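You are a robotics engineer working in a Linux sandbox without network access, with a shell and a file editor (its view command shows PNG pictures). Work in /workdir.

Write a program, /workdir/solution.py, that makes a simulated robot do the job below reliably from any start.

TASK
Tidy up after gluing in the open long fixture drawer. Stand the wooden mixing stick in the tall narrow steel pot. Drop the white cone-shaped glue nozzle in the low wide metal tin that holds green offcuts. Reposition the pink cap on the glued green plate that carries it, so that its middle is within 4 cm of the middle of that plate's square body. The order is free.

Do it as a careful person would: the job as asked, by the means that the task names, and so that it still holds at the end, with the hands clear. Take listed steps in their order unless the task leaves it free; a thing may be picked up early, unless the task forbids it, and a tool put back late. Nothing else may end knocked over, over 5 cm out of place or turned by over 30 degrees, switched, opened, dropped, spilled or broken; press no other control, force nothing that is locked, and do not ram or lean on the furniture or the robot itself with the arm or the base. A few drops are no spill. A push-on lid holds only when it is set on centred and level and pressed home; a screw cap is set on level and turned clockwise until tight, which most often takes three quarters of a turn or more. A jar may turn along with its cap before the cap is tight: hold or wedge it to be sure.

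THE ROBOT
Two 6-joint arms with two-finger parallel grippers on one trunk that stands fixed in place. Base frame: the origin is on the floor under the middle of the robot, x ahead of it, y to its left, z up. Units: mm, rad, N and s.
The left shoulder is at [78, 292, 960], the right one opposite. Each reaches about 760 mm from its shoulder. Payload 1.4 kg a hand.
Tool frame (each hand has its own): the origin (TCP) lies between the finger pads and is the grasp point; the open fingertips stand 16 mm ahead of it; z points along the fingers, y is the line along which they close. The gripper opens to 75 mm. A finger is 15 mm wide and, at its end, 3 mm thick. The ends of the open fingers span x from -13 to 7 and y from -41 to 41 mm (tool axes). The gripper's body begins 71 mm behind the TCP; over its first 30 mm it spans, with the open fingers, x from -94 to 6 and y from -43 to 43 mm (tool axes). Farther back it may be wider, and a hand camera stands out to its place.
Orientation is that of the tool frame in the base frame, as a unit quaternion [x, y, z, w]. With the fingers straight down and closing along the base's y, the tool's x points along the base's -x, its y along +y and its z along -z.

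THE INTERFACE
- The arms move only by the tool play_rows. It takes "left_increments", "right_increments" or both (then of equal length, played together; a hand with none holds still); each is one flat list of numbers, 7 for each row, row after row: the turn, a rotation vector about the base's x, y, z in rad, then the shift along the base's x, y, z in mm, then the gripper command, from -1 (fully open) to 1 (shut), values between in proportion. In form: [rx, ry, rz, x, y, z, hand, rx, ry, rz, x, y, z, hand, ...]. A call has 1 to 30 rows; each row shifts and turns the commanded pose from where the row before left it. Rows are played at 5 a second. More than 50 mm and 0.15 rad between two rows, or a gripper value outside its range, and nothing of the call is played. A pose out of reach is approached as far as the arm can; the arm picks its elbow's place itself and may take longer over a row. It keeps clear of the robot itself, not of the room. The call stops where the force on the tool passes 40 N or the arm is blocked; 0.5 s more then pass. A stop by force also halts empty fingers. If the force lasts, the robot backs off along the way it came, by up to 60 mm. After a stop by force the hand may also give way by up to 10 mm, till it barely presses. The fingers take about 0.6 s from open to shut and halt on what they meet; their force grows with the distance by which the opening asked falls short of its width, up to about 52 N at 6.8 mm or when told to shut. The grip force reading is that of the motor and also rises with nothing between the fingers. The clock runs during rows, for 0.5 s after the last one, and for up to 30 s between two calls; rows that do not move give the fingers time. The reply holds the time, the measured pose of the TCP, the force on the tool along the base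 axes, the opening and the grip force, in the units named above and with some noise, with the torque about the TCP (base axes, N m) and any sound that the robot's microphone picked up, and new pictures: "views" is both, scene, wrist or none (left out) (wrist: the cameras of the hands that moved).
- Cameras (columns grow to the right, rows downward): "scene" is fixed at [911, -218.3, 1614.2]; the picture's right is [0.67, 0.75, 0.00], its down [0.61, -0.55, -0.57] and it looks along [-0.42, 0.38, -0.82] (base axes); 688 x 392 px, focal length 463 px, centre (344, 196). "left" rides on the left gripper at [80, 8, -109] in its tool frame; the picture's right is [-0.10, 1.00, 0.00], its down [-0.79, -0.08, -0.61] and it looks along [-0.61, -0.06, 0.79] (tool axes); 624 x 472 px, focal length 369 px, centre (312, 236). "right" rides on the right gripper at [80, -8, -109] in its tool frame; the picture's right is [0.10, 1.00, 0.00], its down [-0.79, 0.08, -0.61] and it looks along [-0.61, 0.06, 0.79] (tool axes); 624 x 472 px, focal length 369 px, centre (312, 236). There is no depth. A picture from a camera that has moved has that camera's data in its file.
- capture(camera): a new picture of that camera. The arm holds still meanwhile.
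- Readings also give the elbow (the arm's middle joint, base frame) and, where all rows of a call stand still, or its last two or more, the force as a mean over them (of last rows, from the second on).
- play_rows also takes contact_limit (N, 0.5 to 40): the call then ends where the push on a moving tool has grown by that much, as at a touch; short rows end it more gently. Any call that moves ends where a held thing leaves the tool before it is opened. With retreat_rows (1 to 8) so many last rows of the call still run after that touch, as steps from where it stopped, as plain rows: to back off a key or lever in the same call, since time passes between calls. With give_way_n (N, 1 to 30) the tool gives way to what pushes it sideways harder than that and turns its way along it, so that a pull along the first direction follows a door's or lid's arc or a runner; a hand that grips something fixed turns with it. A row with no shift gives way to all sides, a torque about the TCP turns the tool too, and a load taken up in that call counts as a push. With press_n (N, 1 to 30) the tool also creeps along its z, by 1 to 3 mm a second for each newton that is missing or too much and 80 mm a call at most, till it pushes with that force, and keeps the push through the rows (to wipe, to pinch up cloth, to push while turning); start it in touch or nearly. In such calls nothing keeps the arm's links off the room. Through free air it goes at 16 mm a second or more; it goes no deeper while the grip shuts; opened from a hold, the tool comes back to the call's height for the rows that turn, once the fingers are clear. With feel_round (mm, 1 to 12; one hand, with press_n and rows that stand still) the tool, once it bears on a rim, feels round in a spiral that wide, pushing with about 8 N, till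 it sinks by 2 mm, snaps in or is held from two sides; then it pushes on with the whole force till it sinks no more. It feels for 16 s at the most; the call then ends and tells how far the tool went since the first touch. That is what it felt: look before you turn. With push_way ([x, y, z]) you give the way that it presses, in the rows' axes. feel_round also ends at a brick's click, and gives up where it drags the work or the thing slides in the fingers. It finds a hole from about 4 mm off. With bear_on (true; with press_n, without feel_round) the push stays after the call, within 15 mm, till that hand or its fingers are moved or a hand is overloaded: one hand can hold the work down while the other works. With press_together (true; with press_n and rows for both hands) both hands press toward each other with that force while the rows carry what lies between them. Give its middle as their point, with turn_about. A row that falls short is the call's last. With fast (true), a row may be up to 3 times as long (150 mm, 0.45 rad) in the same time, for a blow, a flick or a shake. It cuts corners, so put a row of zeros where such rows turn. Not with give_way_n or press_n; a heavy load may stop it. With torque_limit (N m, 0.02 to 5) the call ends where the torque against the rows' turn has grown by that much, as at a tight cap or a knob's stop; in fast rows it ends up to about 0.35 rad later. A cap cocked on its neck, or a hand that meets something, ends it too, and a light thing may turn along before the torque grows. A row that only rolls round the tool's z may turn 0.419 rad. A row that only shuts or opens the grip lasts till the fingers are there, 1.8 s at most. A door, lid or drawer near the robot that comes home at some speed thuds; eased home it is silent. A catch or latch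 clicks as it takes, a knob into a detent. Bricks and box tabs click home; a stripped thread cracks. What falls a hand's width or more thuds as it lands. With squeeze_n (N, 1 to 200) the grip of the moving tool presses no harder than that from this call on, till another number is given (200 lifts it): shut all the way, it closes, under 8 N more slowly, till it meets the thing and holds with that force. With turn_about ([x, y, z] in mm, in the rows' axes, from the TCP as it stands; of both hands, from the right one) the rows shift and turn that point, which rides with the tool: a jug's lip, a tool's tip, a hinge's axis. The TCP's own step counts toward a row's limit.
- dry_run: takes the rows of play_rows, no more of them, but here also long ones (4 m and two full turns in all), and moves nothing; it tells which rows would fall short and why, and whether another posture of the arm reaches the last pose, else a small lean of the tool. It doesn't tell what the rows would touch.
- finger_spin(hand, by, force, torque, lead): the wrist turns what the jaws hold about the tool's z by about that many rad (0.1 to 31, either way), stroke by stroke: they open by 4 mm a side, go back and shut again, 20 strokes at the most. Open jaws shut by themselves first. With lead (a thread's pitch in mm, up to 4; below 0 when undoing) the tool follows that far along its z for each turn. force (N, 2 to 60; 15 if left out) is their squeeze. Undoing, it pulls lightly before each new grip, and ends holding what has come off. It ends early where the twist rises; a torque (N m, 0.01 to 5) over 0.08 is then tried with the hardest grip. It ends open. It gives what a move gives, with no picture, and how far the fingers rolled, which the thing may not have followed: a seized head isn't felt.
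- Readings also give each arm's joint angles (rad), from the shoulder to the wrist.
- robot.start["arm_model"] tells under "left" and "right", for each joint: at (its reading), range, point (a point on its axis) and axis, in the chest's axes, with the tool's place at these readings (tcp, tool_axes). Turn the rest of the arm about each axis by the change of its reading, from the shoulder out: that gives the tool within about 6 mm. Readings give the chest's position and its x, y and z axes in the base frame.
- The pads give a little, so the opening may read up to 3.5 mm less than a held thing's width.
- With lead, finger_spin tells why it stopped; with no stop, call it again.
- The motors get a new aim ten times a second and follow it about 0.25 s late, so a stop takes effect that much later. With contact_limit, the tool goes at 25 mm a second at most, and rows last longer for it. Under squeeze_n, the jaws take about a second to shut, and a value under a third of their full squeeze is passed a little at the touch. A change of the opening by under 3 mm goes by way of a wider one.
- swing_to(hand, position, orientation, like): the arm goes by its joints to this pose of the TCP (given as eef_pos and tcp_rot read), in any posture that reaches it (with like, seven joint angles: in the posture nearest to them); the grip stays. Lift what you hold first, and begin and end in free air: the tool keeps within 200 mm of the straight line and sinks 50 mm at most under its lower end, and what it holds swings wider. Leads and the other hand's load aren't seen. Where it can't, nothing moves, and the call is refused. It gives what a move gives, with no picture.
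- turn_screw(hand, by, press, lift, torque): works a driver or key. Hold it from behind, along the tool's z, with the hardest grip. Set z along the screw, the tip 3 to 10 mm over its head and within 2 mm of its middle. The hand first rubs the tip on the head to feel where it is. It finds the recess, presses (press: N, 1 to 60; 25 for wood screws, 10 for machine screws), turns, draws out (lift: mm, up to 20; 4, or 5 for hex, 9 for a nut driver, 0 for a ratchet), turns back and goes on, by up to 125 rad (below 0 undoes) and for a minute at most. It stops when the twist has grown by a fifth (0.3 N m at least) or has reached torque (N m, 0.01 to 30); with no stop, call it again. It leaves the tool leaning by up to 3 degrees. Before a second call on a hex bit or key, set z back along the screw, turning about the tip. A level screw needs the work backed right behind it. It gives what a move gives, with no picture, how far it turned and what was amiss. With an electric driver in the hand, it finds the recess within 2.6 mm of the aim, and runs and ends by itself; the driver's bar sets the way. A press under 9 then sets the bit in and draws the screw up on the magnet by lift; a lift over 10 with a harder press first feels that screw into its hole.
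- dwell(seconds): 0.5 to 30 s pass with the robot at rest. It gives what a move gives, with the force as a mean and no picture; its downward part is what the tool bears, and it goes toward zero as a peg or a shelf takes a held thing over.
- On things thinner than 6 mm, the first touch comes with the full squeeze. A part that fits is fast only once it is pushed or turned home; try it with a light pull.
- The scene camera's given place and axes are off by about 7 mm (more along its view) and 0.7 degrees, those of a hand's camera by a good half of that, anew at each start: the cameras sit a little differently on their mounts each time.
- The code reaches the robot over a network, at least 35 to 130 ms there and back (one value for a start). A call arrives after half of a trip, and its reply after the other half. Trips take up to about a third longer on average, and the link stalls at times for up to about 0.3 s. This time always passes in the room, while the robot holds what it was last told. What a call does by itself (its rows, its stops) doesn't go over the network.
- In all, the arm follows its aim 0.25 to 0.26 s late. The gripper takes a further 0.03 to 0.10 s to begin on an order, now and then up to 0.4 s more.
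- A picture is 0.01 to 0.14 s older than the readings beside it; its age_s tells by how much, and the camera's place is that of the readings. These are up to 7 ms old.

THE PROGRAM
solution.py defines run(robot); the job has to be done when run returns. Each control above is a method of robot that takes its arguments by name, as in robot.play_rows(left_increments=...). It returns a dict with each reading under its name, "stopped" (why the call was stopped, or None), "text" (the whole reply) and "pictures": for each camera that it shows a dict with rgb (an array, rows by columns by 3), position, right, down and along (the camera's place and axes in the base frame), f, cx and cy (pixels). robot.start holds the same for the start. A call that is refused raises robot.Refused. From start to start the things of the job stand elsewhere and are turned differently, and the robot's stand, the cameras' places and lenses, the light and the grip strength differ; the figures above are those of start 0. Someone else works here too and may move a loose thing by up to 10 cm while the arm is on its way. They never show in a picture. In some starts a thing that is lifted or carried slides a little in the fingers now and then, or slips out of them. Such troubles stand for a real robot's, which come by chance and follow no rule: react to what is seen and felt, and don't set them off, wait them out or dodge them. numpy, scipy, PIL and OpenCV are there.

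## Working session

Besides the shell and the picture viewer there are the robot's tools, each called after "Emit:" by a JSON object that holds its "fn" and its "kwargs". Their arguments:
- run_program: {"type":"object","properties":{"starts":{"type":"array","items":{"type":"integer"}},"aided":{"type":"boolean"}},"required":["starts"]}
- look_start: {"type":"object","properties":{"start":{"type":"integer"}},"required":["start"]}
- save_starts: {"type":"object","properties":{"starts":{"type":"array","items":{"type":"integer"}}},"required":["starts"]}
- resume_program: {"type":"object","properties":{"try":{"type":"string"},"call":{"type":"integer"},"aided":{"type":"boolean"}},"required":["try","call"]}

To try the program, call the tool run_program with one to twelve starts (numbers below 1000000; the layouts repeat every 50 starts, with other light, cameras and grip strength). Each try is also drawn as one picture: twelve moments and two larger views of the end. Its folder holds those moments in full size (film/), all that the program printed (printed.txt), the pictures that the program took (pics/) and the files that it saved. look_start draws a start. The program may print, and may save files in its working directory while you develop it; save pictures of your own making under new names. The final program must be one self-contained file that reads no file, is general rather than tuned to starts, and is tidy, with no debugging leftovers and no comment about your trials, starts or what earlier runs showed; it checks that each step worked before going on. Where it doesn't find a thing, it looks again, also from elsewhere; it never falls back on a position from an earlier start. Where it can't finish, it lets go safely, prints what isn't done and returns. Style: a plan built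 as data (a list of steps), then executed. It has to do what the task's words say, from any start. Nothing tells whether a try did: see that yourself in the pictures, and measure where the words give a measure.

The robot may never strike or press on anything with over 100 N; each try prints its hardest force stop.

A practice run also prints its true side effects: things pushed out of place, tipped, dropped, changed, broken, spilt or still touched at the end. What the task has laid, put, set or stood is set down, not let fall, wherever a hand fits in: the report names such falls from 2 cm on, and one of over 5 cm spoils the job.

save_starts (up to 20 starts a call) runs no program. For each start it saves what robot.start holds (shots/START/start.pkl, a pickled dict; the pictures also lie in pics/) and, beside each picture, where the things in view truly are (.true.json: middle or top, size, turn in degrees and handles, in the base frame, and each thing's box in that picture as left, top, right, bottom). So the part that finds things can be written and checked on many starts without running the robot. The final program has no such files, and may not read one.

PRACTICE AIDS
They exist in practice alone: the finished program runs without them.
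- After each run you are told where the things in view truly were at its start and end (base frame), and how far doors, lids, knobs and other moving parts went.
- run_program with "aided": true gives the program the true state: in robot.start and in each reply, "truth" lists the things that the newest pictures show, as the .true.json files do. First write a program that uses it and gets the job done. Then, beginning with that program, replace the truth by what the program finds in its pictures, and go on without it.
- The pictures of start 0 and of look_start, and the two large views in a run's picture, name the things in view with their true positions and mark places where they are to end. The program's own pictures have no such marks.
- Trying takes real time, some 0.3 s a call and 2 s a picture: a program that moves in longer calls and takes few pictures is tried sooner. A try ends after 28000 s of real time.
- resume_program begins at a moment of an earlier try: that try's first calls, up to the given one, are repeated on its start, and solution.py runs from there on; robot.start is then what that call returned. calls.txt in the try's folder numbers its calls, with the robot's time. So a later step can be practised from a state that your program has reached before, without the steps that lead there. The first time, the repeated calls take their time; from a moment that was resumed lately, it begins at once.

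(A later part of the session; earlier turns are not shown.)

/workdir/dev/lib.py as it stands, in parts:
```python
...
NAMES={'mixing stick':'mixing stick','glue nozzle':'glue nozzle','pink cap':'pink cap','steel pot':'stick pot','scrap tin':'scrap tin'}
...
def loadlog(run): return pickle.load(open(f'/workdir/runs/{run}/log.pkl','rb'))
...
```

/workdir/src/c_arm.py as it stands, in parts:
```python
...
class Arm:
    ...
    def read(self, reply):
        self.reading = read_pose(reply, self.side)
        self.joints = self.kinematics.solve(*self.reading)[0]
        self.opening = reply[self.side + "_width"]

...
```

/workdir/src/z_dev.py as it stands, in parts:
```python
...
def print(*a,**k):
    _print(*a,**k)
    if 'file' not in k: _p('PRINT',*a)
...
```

```bash
cd /workdir; cat src/f_errands.py src/g_plan.py src/z_dev.py
```

```text
# ---------------------------------------------------------------- the three parts of the job

def lowest_tip(places, axes, opening):
    corners = both_fingers(TIP_CORNERS, opening + 5)
    return places[:, 2] + (axes[:, 2] @ corners.T).min(-1)


class Errand:
    """Picks up one thing and puts it where it belongs."""
    title, opening, release, widths, squeeze = "", OPEN, OPEN, (0, OPEN), 20
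    topples = 0.0     # how far the thing may move once it is let go
    slip_off = 0.0    # how far the opened fingers draw back level before they rise

    def __init__(self, bench, thing, vessel=None):
        self.bench, self.thing, self.vessel = bench, thing, vessel
        self.taken_from, self.tried = None, False

    def grasps(self):
        """The tool's places and axes, the ways back from there, the costs, and the thing's axis for each grasp."""
        raise NotImplementedError

    def rests(self):
        """The middles and axes that the thing may be let go at, the ways back from there, and the costs."""
        raise NotImplementedError

    def is_in_place(self):
        raise NotImplementedError

    def is_done(self):
        return not self.bench.held and (not self.vessel or self.vessel.middle is not None) and self.is_in_place()

    def slipped_off(self, places, axes):
        return places - self.slip_off * (unit(axes[..., 2] * [1, 1, 0]) - 0.15 * UP)

    def rate(self, path, axes, costs, opening):
        """Adds to the costs for little room at the places of each path; also gives the joints at its last."""
        joints, room = self.bench.arm.solve(np.array(path), axes)
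        room, gaps = room.min(0), np.full(len(costs), -1.0)
        gaps[room > 0] = self.bench.gaps(joints[:, room > 0], opening, without=[self.thing]).min(0)
        costs = costs + 25 * np.exp(-gaps.clip(0) / 4) + 15 * np.exp(-room.clip(0) / 10)
        return np.where(gaps > 0, costs, np.inf), joints[-1]

    def best_put(self, hold, joints, stay=1.5):
        """The cost, the tool's place and axes, and the way back for putting down what is held so."""
        middles, ways_along, ways, costs = (np.repeat(part, 24, 0) for part in self.rests())
        spins = turn(UP * np.resize(np.arange(24) * np.pi / 12, (len(costs), 1)))
        axes = frames(ways_along, [0.6, 0.8, 0.01]) @ spins @ frames(hold[1], [0, 1, 0]).T
        places = middles - axes @ hold[0]
        costs, before = self.rate([self.slipped_off(places, axes), *np.linspace(places, places + ways, 4)], axes, costs, self.release)
        costs = costs + stay * length(before - joints)
        best = costs.argmin()
        return costs[best], places[best], axes[best], ways[best]

    def best_grasp(self, stay):
        """The grasp that is easiest together with its put; stay weighs the way from where the arm is."""
        places, axes, ways, costs, thing_axes = self.grasps()
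        costs, before = self.rate(np.linspace(places, places + ways, 4), axes, costs, self.opening)
        costs = costs + stay * length(before - self.bench.arm.wanted)
        costs[costs < np.inf] += 30 * np.exp(-self.bench.free_gaps(before[costs < np.inf]) / 5)
        best, puts = (np.inf,), {}
        for index in np.argsort(costs):
            if costs[index] >= best[0]:
                break
            hold = (self.thing.middle - places[index]) @ axes[index] * [1, 0, 1], unit(thing_axes[index] @ axes[index] * [1, 0, 1])
            key = (*np.round(hold[1], 1), round(hold[0] @ hold[1] / 5))
            if key not in puts:
                puts[key] = self.best_put(hold, before[index])[0]
            if costs[index] + puts[key] < best[0]:
                best = costs[index] + puts[key], places[index], axes[index], ways[index], hold
        if best[0] == np.inf:
            raise Trouble(f"there is no room to take the {self.thing.name} and put it down")
        return best[1:]

    def come_before(self, choose):
        """Goes to the start of the chosen way in, and looks there, until the choice made anew begins where the hand is."""
        bench, arm = self.bench, self.bench.arm
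        choice = choose(False)
        for _ in range(5):
            place, axes, way = choice[:3]
            bench.travel(arm.solve(place + way, axes)[0])
            bench.look()
            self.check_grip()
            gone = bench.missing()
            if gone:
                bench.survey(gone)
            choice = choose(not gone)
            place, axes, way = choice[:3]
            here, turned = arm.pose()
            if not gone and length(place + way - here) < 25 and length(turn_between(turned, axes)) < 0.2:
                arm.line(place + way, axes, 10)
                bench.way_out = place + way, axes
                return choice
        raise Trouble(f"the hand does not get into place for the {self.thing.name}")

    def check_grip(self):
        if self.bench.held and not self.widths[0] < self.bench.arm.opening < self.widths[1]:
            raise Trouble(f"the {self.thing.name} is not in the hand")

    def go_in(self, place, axes, way):
        self.bench.arm.line(place + 14 * unit(way), axes, 10)
        self.bench.arm.settle(1.7)
        self.bench.arm.line(place, axes, 4)

    def pick_up(self):
        bench, arm = self.bench, self.bench.arm
        place, axes, way, hold = self.come_before(lambda stay: self.best_grasp(40 if stay else 1))
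        arm.set_grip(self.opening, 2)
        self.go_in(place, axes, way)
        arm.settle(2.5, tries=2)
        arm.set_grip(0, 6, squeeze_n=self.squeeze)
        bench.held, bench.hold, self.taken_from = self.thing, hold, (place, axes, way)
        self.check_grip()
        arm.line(place + 22 * UP, axes, 6)
        bench.back_out()
        self.check_grip()

    def choose_put(self, stay):
        cost, *put = self.best_put(self.bench.hold, self.bench.arm.wanted, 40 if stay else 1.5)
        if cost == np.inf:
            raise Trouble(f"there is no room to put the {self.thing.name} down")
        return put

    def let_go_at(self, place, axes, way):
        bench, arm = self.bench, self.bench.arm
        self.go_in(place, axes, way)
        self.check_grip()
        self.thing.place_at(place + axes @ bench.hold[0], axes @ bench.hold[1], self.topples)
        arm.set_grip(self.release, 5)
        bench.held = None
        if self.slip_off:
            arm.line(self.slipped_off(place, axes), axes, 6)
            bench.way_out = self.slipped_off(place, axes) + way, axes
        bench.back_out()
        arm.set_grip(OPEN, 2)

    def carry_out(self):
        bench = self.bench
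        sought = [thing for thing in (self.vessel, self.thing) if thing in bench.loose_things() and (self.tried or thing.middle is None)]
        self.tried = True
        if sought:
            bench.survey(sought)
        if not bench.held:
            self.pick_up()
        self.let_go_at(*self.come_before(self.choose_put))

    def recover(self):
        """After trouble: leaves the tight place, and opens a hand that has lost its load."""
        bench, arm = self.bench, self.bench.arm
        if bench.held and not self.widths[0] < arm.opening < self.widths[1]:
            bench.held = None
            arm.set_grip(max(self.opening, arm.opening), 3)
        bench.back_out()
        if not bench.held:
            arm.set_grip(OPEN, 3)

    def give_up(self):
        """Sets a thing that is still held down where it was taken."""
        if self.bench.held:
            place, axes, way = self.taken_from
            self.bench.travel(self.bench.arm.solve(place + way, axes)[0])
            self.bench.way_out = place + way, axes
            self.let_go_at(place + 2 * UP, axes, way)


class RodErrand(Errand):
    """Grips a rod across, at station along its axis, with the lower fingertip tip_gap above the ground."""
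    station, tip_gap, ends, tip_opening = 0.0, 0.0, [1], 0.0

    def grasps(self):
        end, side, tilt, lean = combinations(self.ends, [-1, 1], np.radians(np.arange(-30, 61, 10)),
                                             np.radians(np.arange(-40, 41, 5))).T[..., None]
        axis = end * self.thing.axis
        level = unit(axis * [1, 1, 0])
        axes = turn(level * lean) @ frames(np.sin(tilt) * level - np.cos(tilt) * UP, side * np.cross(UP, level))
        places = self.thing.middle + self.station * axis - axes @ PAD
        inward = apply(turn(level * lean), -UP)
        rise = ground_at(self.thing.middle) + self.tip_gap - lowest_tip(places, axes, self.tip_opening)
        places = places + inward * (rise / inward[:, 2])[:, None]
        return places, axes, 65 * unit(UP - axes[..., 2]), (25 * lean ** 2 + 3 * tilt ** 2)[:, 0], axis

    def is_in_vessel(self, trials, steps, inside):
        """Whether the rod shows in one of these poses in the vessel, from one side or another."""
        bench, views = self.bench, []
        self.thing.stowed = True
        for _ in range(3):
            bench.look_at(self.vessel.middle + UP * self.vessel.height / 2, views)
            views.append(bench.views[0])
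            if self.vessel in bench.missing():
                bench.survey([self.vessel])
                views = bench.views[:1]
            bench.shade(views + bench.views[1:])
            match, middle, axis = self.thing.best_of(views + bench.views[1:], trials, steps, inside, self.thing.slack + 0.5)
            if match >= self.thing.faint:
                self.thing.place_at(middle, axis, self.topples / 3)
                return True
        self.thing.stowed = False
        return False


class DropNozzle(RodErrand):
    title, opening, release, widths = "drop the glue nozzle in the tin", 38.0, 36.0, (12, 26)
    station, tip_gap, tip_opening = -36.5, 3.0, 38.0

    def rests(self):
        bearing, pitch = combinations(np.radians(np.arange(0, 360, 15)), np.radians([40, 50, 60])).T
        axis = heading(bearing) * np.cos(pitch)[:, None] - UP * np.sin(pitch)[:, None]
        tip = self.vessel.middle * [1, 1, 0] + 30 * heading(bearing) + (FLOOR_Z + 9) * UP
        lane = tip[:, None] + apply(turn(UP * bearing[:, None])[:, None], combinations([-16, -11, -6], [-5, 0, 5], [8, 18]))
        offcuts = np.min([np.where(view.seen(view.pixel(lane), length(lane - view.place)) > 0.5, view.at(view.near_green, lane), 1)
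                          for view in self.vessel.views], 0)
        return tip - self.thing.half * axis, axis, np.tile(62 * UP, (len(pitch), 1)), 12 * (pitch - 0.7) + 12 * offcuts.mean(1)

    def is_in_place(self):
        def inside(trials):
            pitch = trials[:, 4:].clip(-0.75, 0.75)
            play = 50 - self.thing.half * np.cos(pitch)
            offset = trials[:, :2] / np.maximum(length(trials[:, :2])[:, None] / play, 1)
            height = FLOOR_Z + 3 + self.thing.half * abs(np.sin(pitch)) + trials[:, 2:3].clip(0, 16)
            return np.c_[self.vessel.middle[:2] + offset, height], heading(trials[:, 3]) * np.cos(pitch) - UP * np.sin(pitch)

        trials = combinations(range(-16, 17, 4), range(-16, 17, 4), [2, 8, 14],
                              np.radians(np.arange(0, 360, 8)), np.radians(np.arange(-40, 41, 10)))
        return self.is_in_vessel(trials, [4, 4, 4, 0.1, 0.1], inside)


class StandStick(RodErrand):
    title, opening, release, widths = "stand the mixing stick in the pot", 26.0, 45.0, (3, 13)
    station, tip_gap, ends, tip_opening, topples = -42.0, -1.5, [-1, 1], 8.0, 45.0

    def rests(self):
        bearing, lean = np.r_[[(0, 0)], combinations(np.radians(np.arange(0, 360, 45)), np.radians([9, 18]))].T
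        axis = heading(bearing) * np.sin(lean)[:, None] - UP * np.cos(lean)[:, None]
        foot = self.vessel.middle + axis * (FLOOR_Z + 6 - self.vessel.middle[2]) / axis[:, 2:]
        return foot - self.thing.half * axis, axis, -92 * axis, 40 * lean ** 2

    def is_in_place(self):
        def inside(trials):
            foot, mouth = (part / np.maximum(length(part) / 24, 1)[:, None] for part in np.split(trials, 2, 1))
            axis = unit(np.c_[foot - mouth, np.full(len(foot), 6 - self.vessel.height)])
            return np.c_[self.vessel.middle[:2] + foot, np.full(len(foot), FLOOR_Z + 6)] - self.thing.half * axis, axis

        return self.is_in_vessel(combinations(*[np.arange(-24, 25, 4)] * 4), [4] * 4, inside)


class CentreCap(Errand):
    title, widths, slip_off = "set the pink cap on the plate's middle", (62, 74), 22.0

    def grasps(self):
        bearing, side, tilt = combinations(np.radians(np.arange(0, 360, 7.5)), [-1, 1], np.radians(np.arange(5, 66, 5))).T
        ahead = heading(bearing)
        axes = frames(ahead * np.sin(tilt)[:, None] - UP * np.cos(tilt)[:, None], side[:, None] * np.cross(UP, ahead))
        places = self.thing.middle - axes @ PAD
        places[:, 2] += ground_at(self.thing.middle) + 5 - lowest_tip(places, axes, OPEN)
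        return places, axes, 45 * UP - 55 * ahead, 4 * (tilt - 0.5) ** 2, np.tile(UP, (len(tilt), 1))

    def rests(self):
        spots = NUB + combinations([-17, -9, 0, 9], [-12, -4, 4])
        middles, axes = self.thing.lying(spots)
        gaps = np.min([np.full(len(spots), 99)] + [thing.distance(middles) - self.thing.radius for thing in self.bench.loose_things()
                                                   if thing is not self.thing and thing.middle is not None], 0)
        costs = np.where(gaps > 4, 0.1 * length(spots) + 0.1 * length(spots - NUB), np.inf)
        return middles + UP, axes, np.tile(36 * UP, (len(spots), 1)), costs

    def is_in_place(self):
        bench = self.bench
        bench.look_at(UP * PLATE_Z)
        bench.shade(bench.views)
        return bench.find(self.thing, bench.views) and length(self.thing.middle[:2]) < 33


# ---------------------------------------------------------------- the plan

Step = namedtuple("Step", "title action check needed recover give_up", defaults=(False, None, None))
TRIES, ROUNDS = 3, 2


def make_plan(bench):
    errands = [DropNozzle(bench, bench.nozzle, bench.tin), CentreCap(bench, bench.cap), StandStick(bench, bench.stick, bench.pot)]
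    return [Step("park the right hand", bench.make_room, bench.has_room, needed=True),
            Step("find the drawer", bench.find_drawer, lambda: bench.arm is not None, needed=True),
            Step("survey the drawer", bench.survey, lambda: bench.arm.fits >= 3, needed=True),
            *(Step(errand.title, errand.carry_out, errand.is_done, False, errand.recover, errand.give_up) for errand in errands),
            Step("take the hand away", bench.withdraw, bench.is_clear)]


def perform(step, troubles):
    """Tries a step until its check holds, and tells whether it does."""
    def attempt(part):
        try:
            return part() if part else None
        except troubles as trouble:
            print(f"{step.title}: {trouble}")
            if part is not step.recover:
                attempt(step.recover)

    for _ in range(TRIES):
        attempt(step.action)
        if attempt(step.check):
            return True
    attempt(step.give_up)
    return False


def run(robot):
    plan = make_plan(Bench(robot))
    left = list(plan)
    for _ in range(ROUNDS):
        for step in list(left):
            if perform(step, (Trouble, robot.Refused)):
                left.remove(step)
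            elif step.needed:
                break
        if not left:
            print("all done")
            return
        left = [step for step in plan if step in left or step is plan[-1]]
    print("not done:", "; ".join(step.title for step in left[:-1]) or left[0].title)


# ---- development hooks
import pickle, time, traceback
_LOG=[];_T={};_OUT=open('dev.txt','w');_S={}
_NAMES={'mixing stick':'mixing stick','glue nozzle':'glue nozzle','pink cap':'pink cap','steel pot':'stick pot','scrap tin':'scrap tin'}
_RW=turn(UP*np.radians(-45))
np.set_printoptions(precision=1,suppress=True,linewidth=200)
def _p(*a): print('[%3d %4.0f]'%(_S.get('n',0),_S.get('t',0)),*a,file=_OUT,flush=True)
def _truth(r):
    if 'truth' not in r: return
    if 'o' not in _S:
        c=np.array([t for t in r['truth'] if t['name']=='pink cap'][0]['centre'][:2])
        _S['o']=np.r_[np.array([646,4.7])+_RW[:2,:2]@(np.round(_RW[:2,:2].T@(c-[653,96.7])/50)*50),0]
    for t in r['truth']:
        if t['name'] in _NAMES.values():
            m=(np.array(t['centre'])-_S['o'])@_RW
            a=_RW.T@turn(UP*np.radians(t.get('yaw',0)))@turn(np.array([np.radians(t.get('tilt',0)),0,0]))@UP
            if t['name'] in _T and length(m-_T[t['name']][0])>3 and not (_S['b'].held and _NAMES[_S['b'].held.name]==t['name']): _p('  TRUE moved',t['name'],_T[t['name']][0],'->',m,a)
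            _T[t['name']]=(m,a)
class _Robot:
    def __init__(s,r): s.r=r;s.start=r.start;s.Refused=r.Refused
    def __getattr__(s,k):
        def f(**kw):
            r=getattr(s.r,k)(**kw);_S['n']=_S.get('n',0)+1;_S['t']=r.get('t',0);_truth(r)
            ex=[l for l in r['text'].split('\n') if l and not l.startswith(('t:','left_','right_','chest','left joints','right joints','truth'))]
            if (ex and k!='capture') or r['stopped']: _p('  REPLY',r['stopped'],[e[:160] for e in ex[:3]])
            return r
        return f
def _err(th,m,a):
    if _NAMES[th.name] not in _T: return ''
    tm,ta=_T[_NAMES[th.name]];return 'err %s %.0fdeg'%(m-tm,np.degrees(np.arccos(min(abs(a@ta),1))))
def _wrap(cls,name,after):
    f=getattr(cls,name)
    def g(s,*a,**k):
        t=time.process_time();r=f(s,*a,**k);after(s,r,time.process_time()-t,*a);return r
    setattr(cls,name,g)
def _pack(v): return (cv2.imencode('.png',v.rgb)[1],v.focal,v.centre,v.place,v.axes,np.packbits(v.clear>0.5),v.support)
def _looked(b,r,t):
    _LOG.append(dict(n=_S['n'],views=[_pack(v) for v in b.views],truth=dict(_T),held=b.held and b.held.name,hold=b.hold,pose=b.arm.pose(),joints=b.arm.joints,opening=b.arm.opening,
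        est={th.name:(th.middle,th.axis,th.stowed) for th in b.things}))
    _p('look',len(_LOG)-1,'sup %d fits %d'%(b.views[0].support,b.arm.fits),b.arm.pose()[0].round().astype(int))
_wrap(Bench,'look',_looked)
_wrap(Bench,'__init__',lambda b,r,t,*a:_S.update(b=b))
_wrap(Thing,'best_of',lambda th,r,t,v,tr,*a:(sys._getframe(2).f_code.co_name not in('search_nearby','search') or r[0]<th.sure+.05 or th.name=='glue nozzle' or (_NAMES[th.name] in _T and length(r[1]-_T[_NAMES[th.name]][0])>6)) and _p('   ',sys._getframe(2).f_code.co_name,th.name,len(v),'%.2f'%r[0],_err(th,*r[1:]) or r[1],'%.1fs'%t))
_wrap(Bench,'missing',lambda b,r,t:r and _p('MISSING',[x.name for x in r]))
_wrap(Arm,'follow',lambda a,r,t,c,p:(p<7 or length(a.pose(a.wanted)[0]-a.pose()[0])>7) and _p('    miss',np.round((a.wanted-a.joints)*57.3,1),a.pose(a.wanted)[0]-a.pose()[0]))
_F=[]
_wrap(Arm,'play',lambda a,r,t,aims:_F.append(dict(n=_S['n'],t=_S['t'],wanted=a.wanted,joints=a.joints,offset=a.offset,miss=a.pose(a.wanted)[0]-a.pose()[0],opening=a.opening,held=bool(_S['b'].held),force=r['left_ft_force'],torque=r['left_wrist_torque'])))
_wrap(Arm,'set_grip',lambda a,r,t,o,*x:o==0 and _p('grip',o,'->',a.opening))
_wrap(Errand,'best_grasp',lambda e,r,t,*a:_p('grasp',r[0],'z',np.round(r[1][:,2],2).tolist(),'y',np.round(r[1][:,1],2).tolist(),'hold',r[3][0],'gap %.0f'%e.bench.gaps(e.bench.arm.solve(r[0],r[1])[0],e.opening,without=[e.thing]),'room %.0f'%e.bench.arm.solve(r[0],r[1])[1],'%.1fs'%t))
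_wrap(Errand,'choose_put',lambda e,r,t,*a:_p('put',r[0],'z',np.round(r[1][:,2],2).tolist(),'axis',np.round(r[1]@e.bench.hold[1],2).tolist(),'gap %.0f'%e.bench.gaps(e.bench.arm.solve(r[0],r[1])[0],e.release,without=[e.thing]),'room %.0f'%e.bench.arm.solve(r[0],r[1])[1],'%.1fs'%t))
import sys
_run=run;_print=print
def print(*a,**k):
    _print(*a,**k)
    if 'file' not in k: _p('PRINT',*a)
def run(robot):
    _S['b']=None;_truth(robot.start)
    try: _run(_Robot(robot))
    except Exception: _print(traceback.format_exc()[-900:]);_p(traceback.format_exc())
    finally: pickle.dump(_LOG,open('log.pkl','wb'));pickle.dump(_F,open('fric.pkl','wb'))
```

```bash
cd /workdir/dev; export OMP_NUM_THREADS=1 OPENBLAS_NUM_THREADS=1; cat k7.py; cat lg.sh sum.sh ed.py; (S=1 python k7.py $(seq 50 89) > o1.txt 2>&1 &) ; S=1 timeout 560 python k7.py $(seq 100 139) > o2.txt 2>&1; sleep 5; cat o1.txt o2.txt
```

```text
import sys,glob
src=''.join(open(f).read() for f in sorted(glob.glob('/workdir/src/[a-y]_*.py')))
from lib import *
import lib
G={};exec(src.replace("    if support < max(needed","    STAT.append((int(support),len(found),int((abs(slope @ move - wanted) < 1.5).sum()),round(needed),round(move @ firmness @ move)))\n    if support < max(needed").replace("    if origin is None:\n        return None\n    given","    STAT.append(round(float(best),2))\n    if origin is None:\n        return None\n    given"),G)
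import os;G['STRICT']=int(os.environ['S'])
for st in map(int,sys.argv[1:]):
    G['STAT']=[];pic=start(st)['pictures']['scene'];r=G['find_drawer'](pic);out=''
    if r:
        v=View(pic,*r[2:]);hide_overhead(v);out=[]
        for c in(Cap,Stick,Pot,Tin):
            th=c();th.middle=trueW(st,c.name);th.axis=np.array([0,1.,0]) if c is Stick else UP;sc,m,_=th.search_nearby([v]);out.append('%.0f'%length(m-th.middle))
        out=' '.join(out)+' o%.0f'%length(r[0]-origin(st))
    print(st,'%d/%d'%G['STAT'][-1][:2],out,end=' | ',flush=True)
#!/bin/bash
# lg.sh run [from [to]] : lines of calls from..to
awk -v a=${2:-0} -v b=${3:-9999} '{n=substr($0,2,3)+0; if(n>=a&&n<=b) print}' /workdir/runs/$1/dev.txt | tr -s ' ' | sed 's/ [0-9.]*s$//; s/^\[ *\([0-9]*\) [0-9]*\]/\1/' | cut -c1-${4:-160}
#!/bin/bash
# sum.sh NNN : notable lines of each try
for d in /workdir/runs/$1_*; do echo "== $(basename $d) looks $(grep -c ' look ' $d/dev.txt)"; grep -E "PRINT|REPLY|MISSING|TRUE|Error" $d/dev.txt | grep -v "all done" | tr -s ' ' | cut -c1-${2:-150}; done
def sub(p,*pairs):
    p='/workdir/src/'+p;s=open(p).read()
    for a,b in pairs:
        assert s.count(a)>=1,a
        s=s.replace(a,b)
    open(p,'w').write(s)
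def between(p,a,b):
    s=open('/workdir/src/'+p).read();i=s.index(a);return s[i:s.index(b,i)]
50 207/220 1 1 3 1 o12 | 51 202/229 1 1 2 1 o13 | 52 182/199 2 3 3 4 o8 | 53 207/227 2 3 4 1 o20 | 54 165/181 1 3 3 3 o11 | 55 214/227 1 1 4 4 o1 | 56 207/226 1 3 2 2 o19 | 57 183/234 1 3 3 1 o1 | 58 215/232 1 4 3 3 o6 | 59 129/143 1 4 3 1 o13 | 60 130/139 2 2 4 1 o17 | 61 230/258 1 2 5 3 o9 | 62 134/144 1 3 3 2 o4 | 63 111/120 1 3 4 2 o9 | 64 191/231 1 4 1 5 o8 | 65 168/180 1 3 4 3 o7 | 66 125/147 2 4 3 2 o17 | 67 168/186 1 3 2 1 o5 | 68 203/231 2 2 7 3 o11 | 69 208/224 1 3 4 2 o19 | 70 85/116 3 2 1 4 o15 | 71 221/235 2 3 2 5 o17 | 72 190/199 0 3 4 2 o3 | 73 196/225 2 2 5 2 o6 | 74 205/223 0 3 4 2 o24 | 75 132/157 1 2 2 2 o6 | 76 195/219 1 4 2 4 o9 | 77 138/150 1 4 2 1 o7 | 78 182/192 0 3 3 4 o7 | 79 123/137 1 3 2 2 o7 | 80 161/201 3 2 3 2 o21 | 81 199/220 1 2 3 4 o6 | 82 197/209 1 1 1 0 o12 | 83 92/102 1 1 4 0 o13 | 84 209/229 0 3 3 2 o9 | 85 156/169 0 3 3 2 o4 | 86 156/197 2 3 2 3 o6 | 87 239/256 1 1 3 4 o10 | 88 203/240 0 2 4 2 o8 | 89 127/136 1 3 3 2 o2 | 100 234/256 2 2 4 3 o9 | 101 121/175 2 2 1 2 o20 | 102 204/222 1 1 2 2 o23 | 103 124/139 2 5 2 3 o9 | 104 140/203 1 3 3 1 o13 | 105 180/190 0 4 2 1 o22 | 106 122/149 1 3 3 3 o19 | 107 244/268 2 3 3 0 o10 | 108 90/119 2 2 1 4 o15 | 109 171/188 1 3 2 3 o12 | 110 169/223 1 2 3 1 o5 | 111 133/143 1 3 1 1 o10 | 112 263/284 0 2 2 2 o9 | 113 185/197 1 2 4 4 o12 | 114 237/251 1 2 1 2 o8 | 115 190/225 1 2 4 4 o16 | 116 137/150 2 4 4 2 o7 | 117 197/220 0 3 2 3 o22 | 118 101/256  | 119 172/190 1 2 5 4 o7 | 120 189/199 1 3 3 2 o21 | 121 142/154 1 2 3 2 o20 | 122 223/239 1 3 5 1 o12 | 123 155/167 1 4 4 2 o10 | 124 150/166 1 4 3 2 o23 | 125 135/144 2 2 3 2 o25 | 126 114/132 2 2 3 3 o7 | 127 210/226 1 3 3 5 o10 | 128 189/203 1 2 4 4 o10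 | 129 146/161 1 4 2 1 o3 | 130 150/179 1 1 7 2 o7 | 131 134/149 1 3 3 4 o20 | 132 144/187 0 4 2 2 o11 | 133 161/174 1 4 5 4 o8 | 134 145/163 0 4 5 3 o5 | 135 200/221 1 1 2 3 o10 | 136 238/254 1 4 5 4 o6 | 137 210/226 1 2 3 3 o23 | 138 122/135 1 3 2 1 o4 | 139 125/142 2 1 2 1 o2 | 
```

```bash
cd /workdir; dev/lg.sh 015_start1 40 66 220; echo; dev/lg.sh 015_start7 15 45 220
```

```text
43 miss [ 0. 0.2 0.3 -0.6 -0.1 0.1] [ 0.4 -0.8 -2.1]
50 look 10 sup 102 fits 10 [-231 187 930]
50 is_in_vessel glue nozzle 2 0.30 err [-5.6 8. 15.1] 71deg
50 grasp [-67.3 66. 820.1] z [0.78, 0.45, -0.42] y [-0.5, 0.87, 0.0] hold [ 1.2 -0. 9.5] gap 12 room 29
52 look 11 sup 119 fits 11 [-117 41 864]
52 search_nearby scrap tin 2 0.21 err [-0.6 5.8 0. ] 0deg
52 grasp [-69.5 63.8 820.1] z [0.78, 0.45, -0.42] y [-0.5, 0.87, 0.0] hold [ 1.2 -0. 9.5] gap 12 room 32
57 miss [-0.1 -0.2 0.2 -0.1 -0.1 -0.1] [-0.4 0.3 0.8]
58 grip 0 -> 71.8
60 put [-24.4 -7.2 821.1] z [0.83, 0.36, -0.42] axis [-0.0, 0.0, 1.0] gap 13 room 21
62 measure_hold pink cap 2 0.25 err [-1.4 -1.8 1.8] 11deg
62 look 12 sup 70 fits 12 [-25 -9 854]
62 search_nearby scrap tin 2 0.02 err [6.6 7.8 0. ] 0deg
62 PRINT set the pink cap on the plate's middle: there is no room to put the pink cap down
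62 PRINT set the pink cap on the plate's middle: there is no room to put the pink cap down
62 PRINT set the pink cap on the plate's middle: there is no room to put the pink cap down
66 miss [ 0. 0.1 -0.2 -0. 0. 0.3] [ 0.7 -0.3 -0.1]

15 look 5 sup 49 fits 6 [-106 -136 908]
17 look 6 sup 87 fits 7 [-196 240 918]
19 look 7 sup 71 fits 8 [-230 -144 916]
19 grasp [-205.3 0.2 781.8] z [0.08, 0.18, -0.98] y [-1.0, -0.02, -0.09] hold [35. 0. 9.1] gap 14 room 58
22 look 8 sup 26 fits 9 [-210 -7 848]
22 search_nearby glue nozzle 2 0.42 err [-1.2 1.9 -0.2] 4deg
22 grasp [-206. 2.5 781.8] z [0.07, 0.18, -0.98] y [-0.99, -0.06, -0.09] hold [35. 0. 9.1] gap 13 room 57
27 miss [-0. -0.1 0.1 -0.1 0.1 0.1] [-0.4 0.5 -0. ]
28 grip 0 -> 20.2
30 REPLY stopped in row 6 (left hand): the held thing left the tool; the commanded pose is now the measured one ['stopped in row 6 (left hand): the held thing left the tool; the commanded pose is now the measured one']
30 PRINT drop the glue nozzle in the tin: stopped in row 6 (left hand): the held thing left the tool; the commanded pose is now the measured one
34 look 9 sup 99 fits 10 [-207 89 895]
34 is_in_vessel glue nozzle 2 0.03 err [-25.8 111. 22.6] 58deg
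37 look 10 sup 84 fits 11 [-177 94 905]
37 is_in_vessel glue nozzle 3 0.02 err [-30.7 114.2 37.3] 56deg
39 look 11 sup 128 fits 12 [-239 104 922]
39 is_in_vessel glue nozzle 4 0.04 err [-13.6 128.1 21.1] 69deg
41 look 12 sup 84 fits 13 [-196 -62 905]
41 search scrap tin 2 0.18 err [-1.5 86.5 0. ] 0deg
41 search glue nozzle 2 0.48 err [ 0. 0.1 -0.2] 16deg
43 look 13 sup 79 fits 14 [-195 138 897]
43 search glue nozzle 3 0.50 err [ 0. 0.1 -0.2] 16deg
45 look 14 sup 43 fits 15 [-136 -114 862]
45 search glue nozzle 4 0.54 err [ 0.1 -1. -0.2] 17deg
```

```bash
cd /workdir/dev; export OMP_NUM_THREADS=1 OPENBLAS_NUM_THREADS=1; cat sh.py; cat h10.py; cat lib.py | head -40; grep -h "measure_hold" ../runs/01[2-5]_*/dev.txt | tr -s ' ' | cut -d']' -f2- | sort | cut -c1-90
```

```text
from lib import *
L=loadlog(sys.argv[1]);ims=[]
for a in sys.argv[2:]:
    im=draw(L[int(a.rstrip('s'))],int(a.endswith('s')));cv2.putText(im,a,(5,20),0,.7,(255,0,0),2);ims.append(im[:392,:624] if not a.endswith('s') else im[:,40:664])
save(grid(ims,2 if len(ims)<5 else 3))
from lib import *
ims=[]
for run in sys.argv[2:]:
    e=[e for e in loadlog(run) if e['held']==sys.argv[1]][0];th=CLS[e['held']]()
    m,a=e['est'][e['held']][:2];tm,ta=e['truth'][NAMES[e['held']]]
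    print(run,'est',m,a,'true',tm,ta,'hold',e['hold'],'true hold',(tm-e['pose'][0])@e['pose'][1],ta@e['pose'][1])
    for k in (0,1):
        v=unp(e['views'][k]);z=1+2*k;im=draw(e,k,z);mark(im,v.pixel(outline(th,m,a)),(255,0,0),z,2)
        u=(v.pixel(m)*z).astype(int).clip(160,np.array(im.shape[1::-1])-160);ims.append(im[u[1]-160:u[1]+160,u[0]-160:u[0]+160])
save(grid(ims,4))
import sys,glob; sys.path.insert(0,'/workdir/dev')
exec(''.join(open(f).read() for f in sorted(glob.glob('/workdir/src/[a-y]_*.py'))))
from common import truth,start,RW,origin,zoom,save,grid,pickle,json
np.set_printoptions(precision=2,suppress=True,linewidth=220)
def viewW(pic,o):
    v=View(pic);v.place=RW.T@(v.place-o);v.axes=RW.T@v.axes;return v
def mark(im,uv,col=(255,0,0),k=1,r=1):
    for a in np.reshape(uv,(-1,2)):
        if abs(a).max()<3000: cv2.circle(im,tuple((a*k).astype(int).tolist()),r,col,-1)
NAMES={'mixing stick':'mixing stick','glue nozzle':'glue nozzle','pink cap':'pink cap','steel pot':'stick pot','scrap tin':'scrap tin'}
def packv(v): return (v.rgb,v.focal,v.centre,v.place,v.axes,v.clear.astype(np.uint8))
def unpackv(t):
    v=View(dict(rgb=t[0],f=t[1],cx=t[2][0],cy=t[2][1]),t[3],t[4]);v.clear=t[5].astype(np.float32);return v
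def trueW(s,name): return RW.T@(np.array(truth(s)[NAMES[name]]['centre'])-origin(s))

def unp(t):
    rgb=cv2.imdecode(t[0],1);v=View(dict(rgb=rgb,f=t[1],cx=t[2][0],cy=t[2][1]),t[3],t[4])
    v.clear=np.unpackbits(t[5])[:v.clear.size].reshape(v.clear.shape).astype(np.float32);v.fitted=v.support=t[6];return v
def loadlog(run): return pickle.load(open(f'/workdir/runs/{run}/log.pkl','rb'))
CLS={c.name:c for c in(Pot,Tin,Cap,Stick,Nozzle)}
def outline(th,m,a):
    if isinstance(th,Rod): return m+np.linspace(-th.half,th.half,9)[:,None]*a
    return m+a*th.height/2+th.ring(a[None],24)[0]*(th.radius-(3 if isinstance(th,Cap) else 0))
def draw(e,k=0,z=1):
    v=unp(e['views'][k]);im=cv2.resize(v.rgb,None,fx=z,fy=z,interpolation=cv2.INTER_CUBIC)
    P=plate_edges(v)[0];P=P[(P-v.place)@v.axes[:,2]>30];mark(im,v.pixel(P),(255,255,0),z)
    for n,c in CLS.items():
        if NAMES[n] in e['truth']:
            m,a=e['truth'][NAMES[n]];mark(im,v.pixel(outline(c(),m,a if issubclass(c,Rod) or a[2]>0 else -a)),(0,255,255),z)
    return im
 measure_hold glue nozzle 2 0.00 err [ 2.3 -4.9 7.8] 18deg 0.5s
 measure_hold glue nozzle 2 0.00 err [-0.8 5.5 1.6] 17deg 0.5s
 measure_hold glue nozzle 2 0.02 err [ 3.4 3.5 -1.8] 8deg 0.5s
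 measure_hold glue nozzle 2 0.03 err [2.9 0.7 7.4] 15deg 0.5s
 measure_hold glue nozzle 2 0.04 err [ -6.7 -17.6 5.1] 9deg 0.5s
 measure_hold glue nozzle 2 0.04 err [0.5 0.8 0.8] 12deg 0.5s
 measure_hold glue nozzle 2 0.05 err [1.4 2.9 3.2] 30deg 0.6s
 measure_hold glue nozzle 2 0.06 err [-3.6 -2.1 5.3] 15deg 0.5s
 measure_hold glue nozzle 2 0.07 err [ 1. -2.1 6.2] 73deg 0.5s
 measure_hold glue nozzle 2 0.09 err [ 1.7 2.2 -1.3] 18deg 0.5s
 measure_hold glue nozzle 2 0.13 err [0.2 3.3 0.9] 9deg 0.5s
 measure_hold glue nozzle 2 0.14 err [ 1.4 1.1 -0.8] 9deg 0.5s
 measure_hold glue nozzle 2 0.18 err [-1.9 0.3 -2.1] 8deg 0.5s
 measure_hold glue nozzle 2 0.22 err [ 0.9 2.7 -0.7] 29deg 0.4s
 measure_hold glue nozzle 2 0.24 err [-2.5 -8.9 2.6] 2deg 0.4s
 measure_hold glue nozzle 2 0.31 err [0.5 1.5 0.4] 14deg 0.4s
 measure_hold glue nozzle 2 0.33 err [ 1.9 -1.2 0.5] 8deg 0.4s
 measure_hold glue nozzle 2 0.33 err [-0.2 3.4 -9.8] 9deg 0.4s
 measure_hold glue nozzle 2 0.34 err [0.4 1.8 6.2] 9deg 0.4s
 measure_hold mixing stick 2 0.05 err [ 4.9 -29.3 19.3] 12deg 0.3s
 measure_hold mixing stick 2 0.18 err [2.1 1. 1.3] 3deg 0.3s
 measure_hold mixing stick 2 0.29 err [ 3.5 -1.3 -4.7] 3deg 0.3s
 measure_hold mixing stick 2 0.45 err [ 3.1 -5.9 -9.9] 3deg 0.3s
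 measure_hold mixing stick 2 0.51 err [ 2.4 2.8 -0.1] 1deg 0.3s
 measure_hold mixing stick 2 0.53 err [ 2.1 -0.8 7.5] 9deg 0.3s
 measure_hold mixing stick 2 0.56 err [ 0. 1.5 -0.5] 2deg 0.3s
 measure_hold mixing stick 2 0.60 err [ 3.3 -3.7 -12.9] 10deg 0.3s
 measure_hold mixing stick 2 0.60 err [1.6 1.9 0.5] 4deg 0.3s
 measure_hold mixing stick 2 0.61 err [ 0.5 2. -0.9] 2deg 0.3s
 measure_hold mixing stick 2 0.61 err [1.8 1.4 0.7] 1deg 0.3s
 measure_hold mixing stick 2 0.61 err [2. 1.4 0.7] 1deg 0.3s
 measure_hold mixing stick 2 0.61 err [2. 1.7 1.9] 1deg 0.3s
 measure_hold mixing stick 2 0.63 err [ 4.1 10.1 8.5] 1deg 0.3s
 measure_hold mixing stick 2 0.68 err [ 1.7 -1.1 7.9] 7deg 0.3s
 measure_hold mixing stick 2 0.69 err [ 4.4 11.6 8.4] 2deg 0.2s
 measure_hold mixing stick 2 0.71 err [ 1.6 -0.2 -2.4] 1deg 0.3s
 measure_hold mixing stick 2 0.71 err [2.5 2.1 1.3] 8deg 0.3s
 measure_hold mixing stick 2 0.73 err [ 4.8 -6. -12.5] 9deg 0.3s
 measure_hold mixing stick 2 0.75 err [ 1. 1.3 -2.8] 4deg 0.3s
 measure_hold mixing stick 2 0.77 err [2.7 1.1 0.7] 3deg 0.3s
 measure_hold pink cap 2 0.21 err [ 0.5 -1.6 3.4] 8deg 0.6s
 measure_hold pink cap 2 0.24 err [ 0.5 -0.5 -0.1] 2deg 0.6s
 measure_hold pink cap 2 0.25 err [-1.4 -1.8 1.8] 11deg 0.6s
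 measure_hold pink cap 2 0.27 err [-0.6 -1.5 1.5] 3deg 0.5s
 measure_hold pink cap 2 0.28 err [-0.6 -0.6 2.1] 12deg 0.6s
 measure_hold pink cap 2 0.29 err [ 0.6 -1.9 2.5] 9deg 0.5s
 measure_hold pink cap 2 0.29 err [ 2.6 -1.1 -0.5] 0deg 0.6s
 measure_hold pink cap 2 0.32 err [ 1.8 -2.1 2. ] 6deg 0.5s
 measure_hold pink cap 2 0.33 err [1.4 0.6 1. ] 5deg 0.6s
 measure_hold pink cap 2 0.35 err [-1.5 -0.8 3.1] 10deg 0.5s
 measure_hold pink cap 2 0.39 err [ 0.1 -0.5 2. ] 9deg 0.7s
 measure_hold pink cap 2 0.41 err [ 1.9 1. -0.1] 84deg 0.5s
 measure_hold pink cap 2 0.43 err [ 2. 4.4 -1.4] 22deg 0.6s
 measure_hold pink cap 2 0.45 err [ 3.1 -0.3 0. ] 0deg 0.5s
 measure_hold pink cap 2 0.47 err [ 1.7 -0.4 1. ] 3deg 0.6s
 measure_hold pink cap 2 0.48 err [ 1.9 -1.2 0.8] 2deg 0.6s
 measure_hold pink cap 2 0.49 err [0.5 0.3 0.7] 3deg 0.5s
 measure_hold pink cap 2 0.50 err [-1. -1. 0.5] 2deg 0.5s
 measure_hold pink cap 2 0.54 err [ -2.3 -10.7 2.3] 0deg 0.5s
 measure_hold pink cap 2 0.55 err [ 1.5 -1.1 1.5] 3deg 0.7s
 measure_hold pink cap 2 0.57 err [ 0.1 -2.1 1.9] 3deg 0.6s
 measure_hold pink cap 2 0.57 err [-1.5 -0.6 1.8] 0deg 0.7s
 measure_hold pink cap 2 0.58 err [0.2 0.3 0.4] 1deg 0.6s
 measure_hold pink cap 2 0.59 err [2.2 0.5 1.3] 4deg 0.6s
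 measure_hold pink cap 2 0.65 err [-0.1 -0.2 1.2] 3deg 0.5s
```

```bash
cd /workdir/dev; export OMP_NUM_THREADS=1 OPENBLAS_NUM_THREADS=1; cat > j1.py <<'E'
from lib import *
import os,re
for name in sys.argv[1:]:
  print(name)
  for d in sorted(glob.glob('/workdir/runs/01[2-9]_*')+glob.glob('/workdir/runs/0[2-9]*')):
    run=os.path.basename(d)
    txt=open(d+'/dev.txt').read()
    for i,e in enumerate(loadlog(run)):
        if e['held']!=name: continue
        m,a=e['est'][name][:2];tm,ta=e['truth'][NAMES[name]]
        sc=re.findall(r'\[ *%d +\d+\] +measure_hold \S+ \S+ \d (\S+)'%e['n'],txt)
        P,R=e['pose']; 
        if ta@a<0: ta=-ta
        print(run,i,sc,'est',np.round(e['hold'][0],0),np.round(a,2),'true',np.round((tm-P)@R,0),np.round(ta,2),'open %.1f'%e['opening'])
E
python j1.py "pink cap" "mixing stick" | tr -s ' '
```

```text
pink cap
012_start2 7 ['0.57'] est [-2. -0. 12.] [-0.04 -0.02 1. ] true [-1. 2. 14.] [0. 0. 1.] open 72.0
012_start21 7 ['0.45'] est [-5. 0. 11.] [0.01 0. 1. ] true [-3. 1. 8.] [0. 0. 1.] open 71.8
012_start3 10 ['0.65'] est [ 1. -0. 10.] [-0.05 -0.02 1. ] true [ 1. 0. 11.] [0. 0. 1.] open 71.9
012_start3 18 ['0.29'] est [1. 0. 9.] [0.01 0. 1. ] true [ 1. 2. 14.] [ 0.01 -0.02 1. ] open 72.2
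012_start5 12 ['0.47'] est [-2. 0. 14.] [-0.04 -0.02 1. ] true [-1. 1. 13.] [0. 0. 1.] open 72.5
012_start6 7 ['0.58'] est [-4. -0. 12.] [-0.02 -0. 1. ] true [-4. -0. 12.] [0. 0. 1.] open 70.7
012_start8 7 ['0.32'] est [1. 0. 9.] [0.01 0. 1. ] true [ 2. 3. 15.] [0. 0. 1.] open 71.5
013_start11 7 ['0.49'] est [-6. 0. 14.] [-0.06 -0.01 1. ] true [-5. -0. 14.] [ 0. -0.02 1. ] open 71.5
013_start14 10 ['0.59'] est [ 1. 0. 10.] [-0.06 -0.01 1. ] true [ 4. -0. 8.] [0. 0. 1.] open 71.7
013_start18 7 ['0.21'] est [-3. 0. 13.] [-0.13 -0.06 0.99] true [ 0. 2. 14.] [0. 0. 1.] open 72.0
013_start18 8 ['0.41'] est [-3. -0. 21.] [ 0.24 -0.96 0.12] true [-3. -2. 20.] [-0.93 -0.32 0.16] open 70.8
013_start18 9 ['0.43'] est [-3. 0. 21.] [-0.52 0.84 0.16] true [ 1. 3. 19.] [-0.64 0.74 -0.19] open 70.8
013_start18 10 ['0.28'] est [-3. -0. 16.] [-0.19 -0.09 0.98] true [-1. 0. 17.] [-0. -0.03 1. ] open 70.8
013_start18 11 ['0.39'] est [-3. -0. 16.] [-0.01 -0.01 1. ] true [-1. 0. 17.] [-0.01 -0.16 0.99] open 70.8
013_start24 20 ['0.54'] est [ 1. 0. 10.] [-0.01 -0.01 1. ] true [-1. 9. 17.] [-0.01 -0.01 1. ] open 72.3
013_start5 7 ['0.27'] est [-1. -0. 12.] [-0.04 -0.02 1. ] true [-0. 1. 14.] [-0. -0.05 1. ] open 70.9
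013_start9 7 ['0.35'] est [-1. 0. 9.] [-0.16 -0.02 0.99] true [ 1. 1. 11.] [ 0. -0.02 1. ] open 70.7Traceback (most recent call last):
  File "/workdir/dev/j1.py", line 7, in <module>
    txt=open(d+'/dev.txt').read()
        ~~~~^^^^^^^^^^^^^^
FileNotFoundError: [Errno 2] No such file or directory: '/workdir/runs/014_start24/dev.txt'
```

```bash
cd /workdir/dev; export OMP_NUM_THREADS=1 OPENBLAS_NUM_THREADS=1; sed -i "s|    txt=open|    if not os.path.exists(d+'/dev.txt'): continue\n    txt=open|" j1.py; python j1.py "pink cap" | grep -E "^015" | tr -s ' ';  python j1.py "mixing stick" "glue nozzle"| tr -s ' '
```

```text
015_start1 12 ['0.25'] est [-2. 0. 9.] [-0.17 -0.08 0.98] true [-1. 1. 12.] [0. 0. 1.] open 71.8
015_start1 21 ['0.24'] est [-1. 0. 17.] [0.03 0.01 1. ] true [-1. 1. 17.] [-0. -0.02 1. ] open 71.2
015_start10 9 ['0.55'] est [-2. 0. 10.] [-0.05 -0.03 1. ] true [-0. 2. 10.] [0. 0. 1.] open 72.1
015_start12 12 ['0.33'] est [ 0. 0. 13.] [-0.07 -0.03 1. ] true [ 2. -0. 12.] [0. 0. 1.] open 72.3
015_start13 10 ['0.57'] est [ 0. 0. 12.] [-0.01 -0.01 1. ] true [ 1. -0. 14.] [-0.01 -0.02 1. ] open 72.4
015_start24 10 ['0.50'] est [ 2. -0. 12.] [-0.04 -0.01 1. ] true [ 2. 1. 13.] [0. 0. 1.] open 72.2
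015_start4 10 ['0.48'] est [-2. 0. 14.] [-0.02 -0.02 1. ] true [-0. 2. 13.] [0. 0. 1.] open 72.0
015_start7 20 ['0.29'] est [ 1. -0. 10.] [-0. 0. 1.] true [2. 2. 8.] [0. 0. 1.] open 72.1
mixing stick
012_start2 10 ['0.60'] est [-41. -0. 28.] [-0.01 0.18 -0.98] true [-41. 2. 29.] [-0.07 0.16 -0.98] open 6.9
012_start21 10 ['0.77'] est [41. 0. 18.] [-0.1 0.1 -0.99] true [42. -3. 17.] [-0.15 0.12 -0.98] open 6.8
012_start3 12 ['0.75'] est [-47. -0. 20.] [-0.1 0.11 -0.99] true [-44. 2. 20.] [-0.07 0.16 -0.98] open 7.4
012_start5 15 ['0.69'] est [29. -0. 29.] [-0.01 -0.04 -1. ] true [40. -0. 18.] [-0. -0. -1.] open 6.7
012_start6 10 ['0.60'] est [51. -0. 28.] [-0.03 -0.01 -1. ] true [40. -1. 19.] [-0.11 0.14 -0.98] open 6.7
012_start6 11 ['0.73'] est [48. -0. 30.] [-0.03 0.19 -0.98] true [40. 1. 18.] [-0.18 0.23 -0.96] open 6.7
012_start8 10 ['0.71'] est [37. 0. 17.] [-0.16 -0.01 -0.99] true [38. 1. 14.] [-0.09 -0.13 -0.99] open 6.8
013_start11 10 ['0.56'] est [-48. -0. 20.] [-0. -0.18 -0.98] true [-48. 0. 18.] [-0.02 -0.16 -0.99] open 6.9
013_start14 13 ['0.61'] est [41. -0. 12.] [-0.11 0.12 -0.99] true [43. -3. 12.] [-0.1 0.14 -0.98] open 7.1
013_start18 14 ['0.29'] est [-41. 0. 35.] [-0.09 0.09 -0.99] true [-38. 3. 31.] [-0.05 0.11 -0.99] open 7.2
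013_start24 23 ['0.05'] est [-40. 0. 27.] [-0. 0.16 -0.99] true [-51. -6. 20.] [-0.07 0.16 -0.98] open 6.6
013_start5 10 ['0.63'] est [30. 0. 29.] [-0.01 -0.04 -1. ] true [40. 0. 19.] [-0.01 -0.02 -1. ] open 7.0
013_start9 10 ['0.61'] est [40. -0. 10.] [-0.11 0.11 -0.99] true [41. -2. 10.] [-0.09 0.12 -0.99] open 7.1
015_start1 14 ['0.53'] est [31. -0. 15.] [-0.02 -0.01 -1. ] true [39. -1. 14.] [-0.1 0.12 -0.99] open 6.8
015_start1 15 ['0.68'] est [31. -0. 14.] [-0.02 0.01 -1. ] true [39. -1. 14.] [-0.09 0.11 -0.99] open 6.8
015_start10 12 ['0.51'] est [41. 0. 11.] [-0.12 0.11 -0.99] true [41. -4. 10.] [-0.12 0.09 -0.99] open 7.2
015_start12 15 ['0.71'] est [40. -0. 11.] [-0.11 0.1 -0.99] true [37. -1. 9.] [-0.14 0.11 -0.98] open 7.2
015_start13 13 ['0.45'] est [-51. -0. 32.] [-0.11 0.14 -0.98] true [-44. 1. 22.] [-0.07 0.16 -0.98] open 7.2
015_start24 13 ['0.61'] est [36. 0. 22.] [-0.02 -0.02 -1. ] true [37. 1. 20.] [-0.01 -0.01 -1. ] open 7.0
015_start4 13 ['0.18'] est [-43. -0. 20.] [ 0. -0.17 -0.99] true [-44. -2. 19.] [-0.02 -0.21 -0.98] open 7.1
015_start7 23 ['0.61'] est [39. 0. 19.] [ 0. 0.01 -1. ] true [39. -0. 17.] [-0.01 -0.03 -1. ] open 7.0
glue nozzle
012_start2 4 ['0.34'] est [33. -0. 4.] [-0.22 -0.79 -0.57] true [38. 0. 8.] [-0.34 -0.7 -0.63] open 19.8
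012_start21 4 ['0.22'] est [36. 0. 5.] [-0. -0.65 -0.76] true [36. -0. 2.] [-0.47 -0.49 -0.73] open 19.8
012_start3 4 ['0.31'] est [35. -0. 11.] [ 0.16 -0.63 -0.76] true [36. 1. 10.] [-0.08 -0.65 -0.75] open 19.5
012_start5 4 ['0.33'] est [41. -0. 22.] [-0.18 -0.66 -0.73] true [36. -1. 13.] [-0.33 -0.64 -0.69] open 20.2
012_start6 4 ['0.33'] est [41. -0. 4.] [-0.19 -0.72 -0.67] true [41. 2. 4.] [-0.32 -0.69 -0.64] open 19.9
012_start8 4 ['0.24'] est [35. 0. 11.] [-0.2 -0.74 -0.64] true [34. 0. 11.] [-0.22 -0.73 -0.64] open 19.7
013_start11 4 ['0.14'] est [34. -0. 7.] [-0.19 -0.73 -0.65] true [35. 1. 6.] [-0.34 -0.66 -0.67] open 20.1
013_start14 7 ['0.00'] est [-38. -0. 12.] [ 0.38 -0.67 -0.64] true [-43. -1. 10.] [ 0.09 -0.77 -0.63] open 20.0
013_start18 4 ['0.04'] est [36. 0. 5.] [-0.54 -0.54 -0.64] true [37. -0. 5.] [-0.65 -0.38 -0.66] open 20.0
013_start24 10 ['0.04'] est [34. 0. 2.] [-0.2 -0.75 -0.63] true [27. -1. 20.] [-0.36 -0.7 -0.62] open 19.7
013_start5 4 ['0.18'] est [41. 0. 8.] [-0.22 -0.8 -0.57] true [40. -2. 7.] [-0.29 -0.71 -0.64] open 19.8
013_start9 4 ['0.06'] est [35. 0. 4.] [-0.38 -0.66 -0.65] true [37. -1. 0.] [-0.52 -0.56 -0.64] open 20.0
015_start1 9 ['0.05'] est [36. 0. 5.] [ 0.32 -0.55 -0.77] true [39. 2. 3.] [-0.19 -0.6 -0.78] open 19.9
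015_start10 6 ['0.02'] est [35. 0. 4.] [-0. -0.77 -0.63] true [36. 3. -0.] [-0.14 -0.78 -0.62] open 19.8
015_start12 9 ['0.00'] est [35. 0. 4.] [ 0.16 -0.62 -0.77] true [40. 3. 11.] [-0.06 -0.43 -0.9 ] open 19.8
015_start13 7 ['0.03'] est [35. 0. 7.] [ 0.55 -0.55 -0.63] true [38. 4. 13.] [ 0.32 -0.62 -0.72] open 19.6
015_start24 7 ['0.09'] est [35. 0. 9.] [ 0.31 -0.57 -0.76] true [35. 1. 6.] [-0. -0.64 -0.77] open 19.9
015_start4 7 ['0.13'] est [34. -0. 9.] [-0. -0.77 -0.64] true [38. 0. 7.] [-0.16 -0.75 -0.64] open 19.8
015_start7 17 ['0.07'] est [35. -0. 3.] [-0.55 -0.33 -0.77] true [41. 0. 6.] [ 0.54 0.14 -0.83] open 20.1
```

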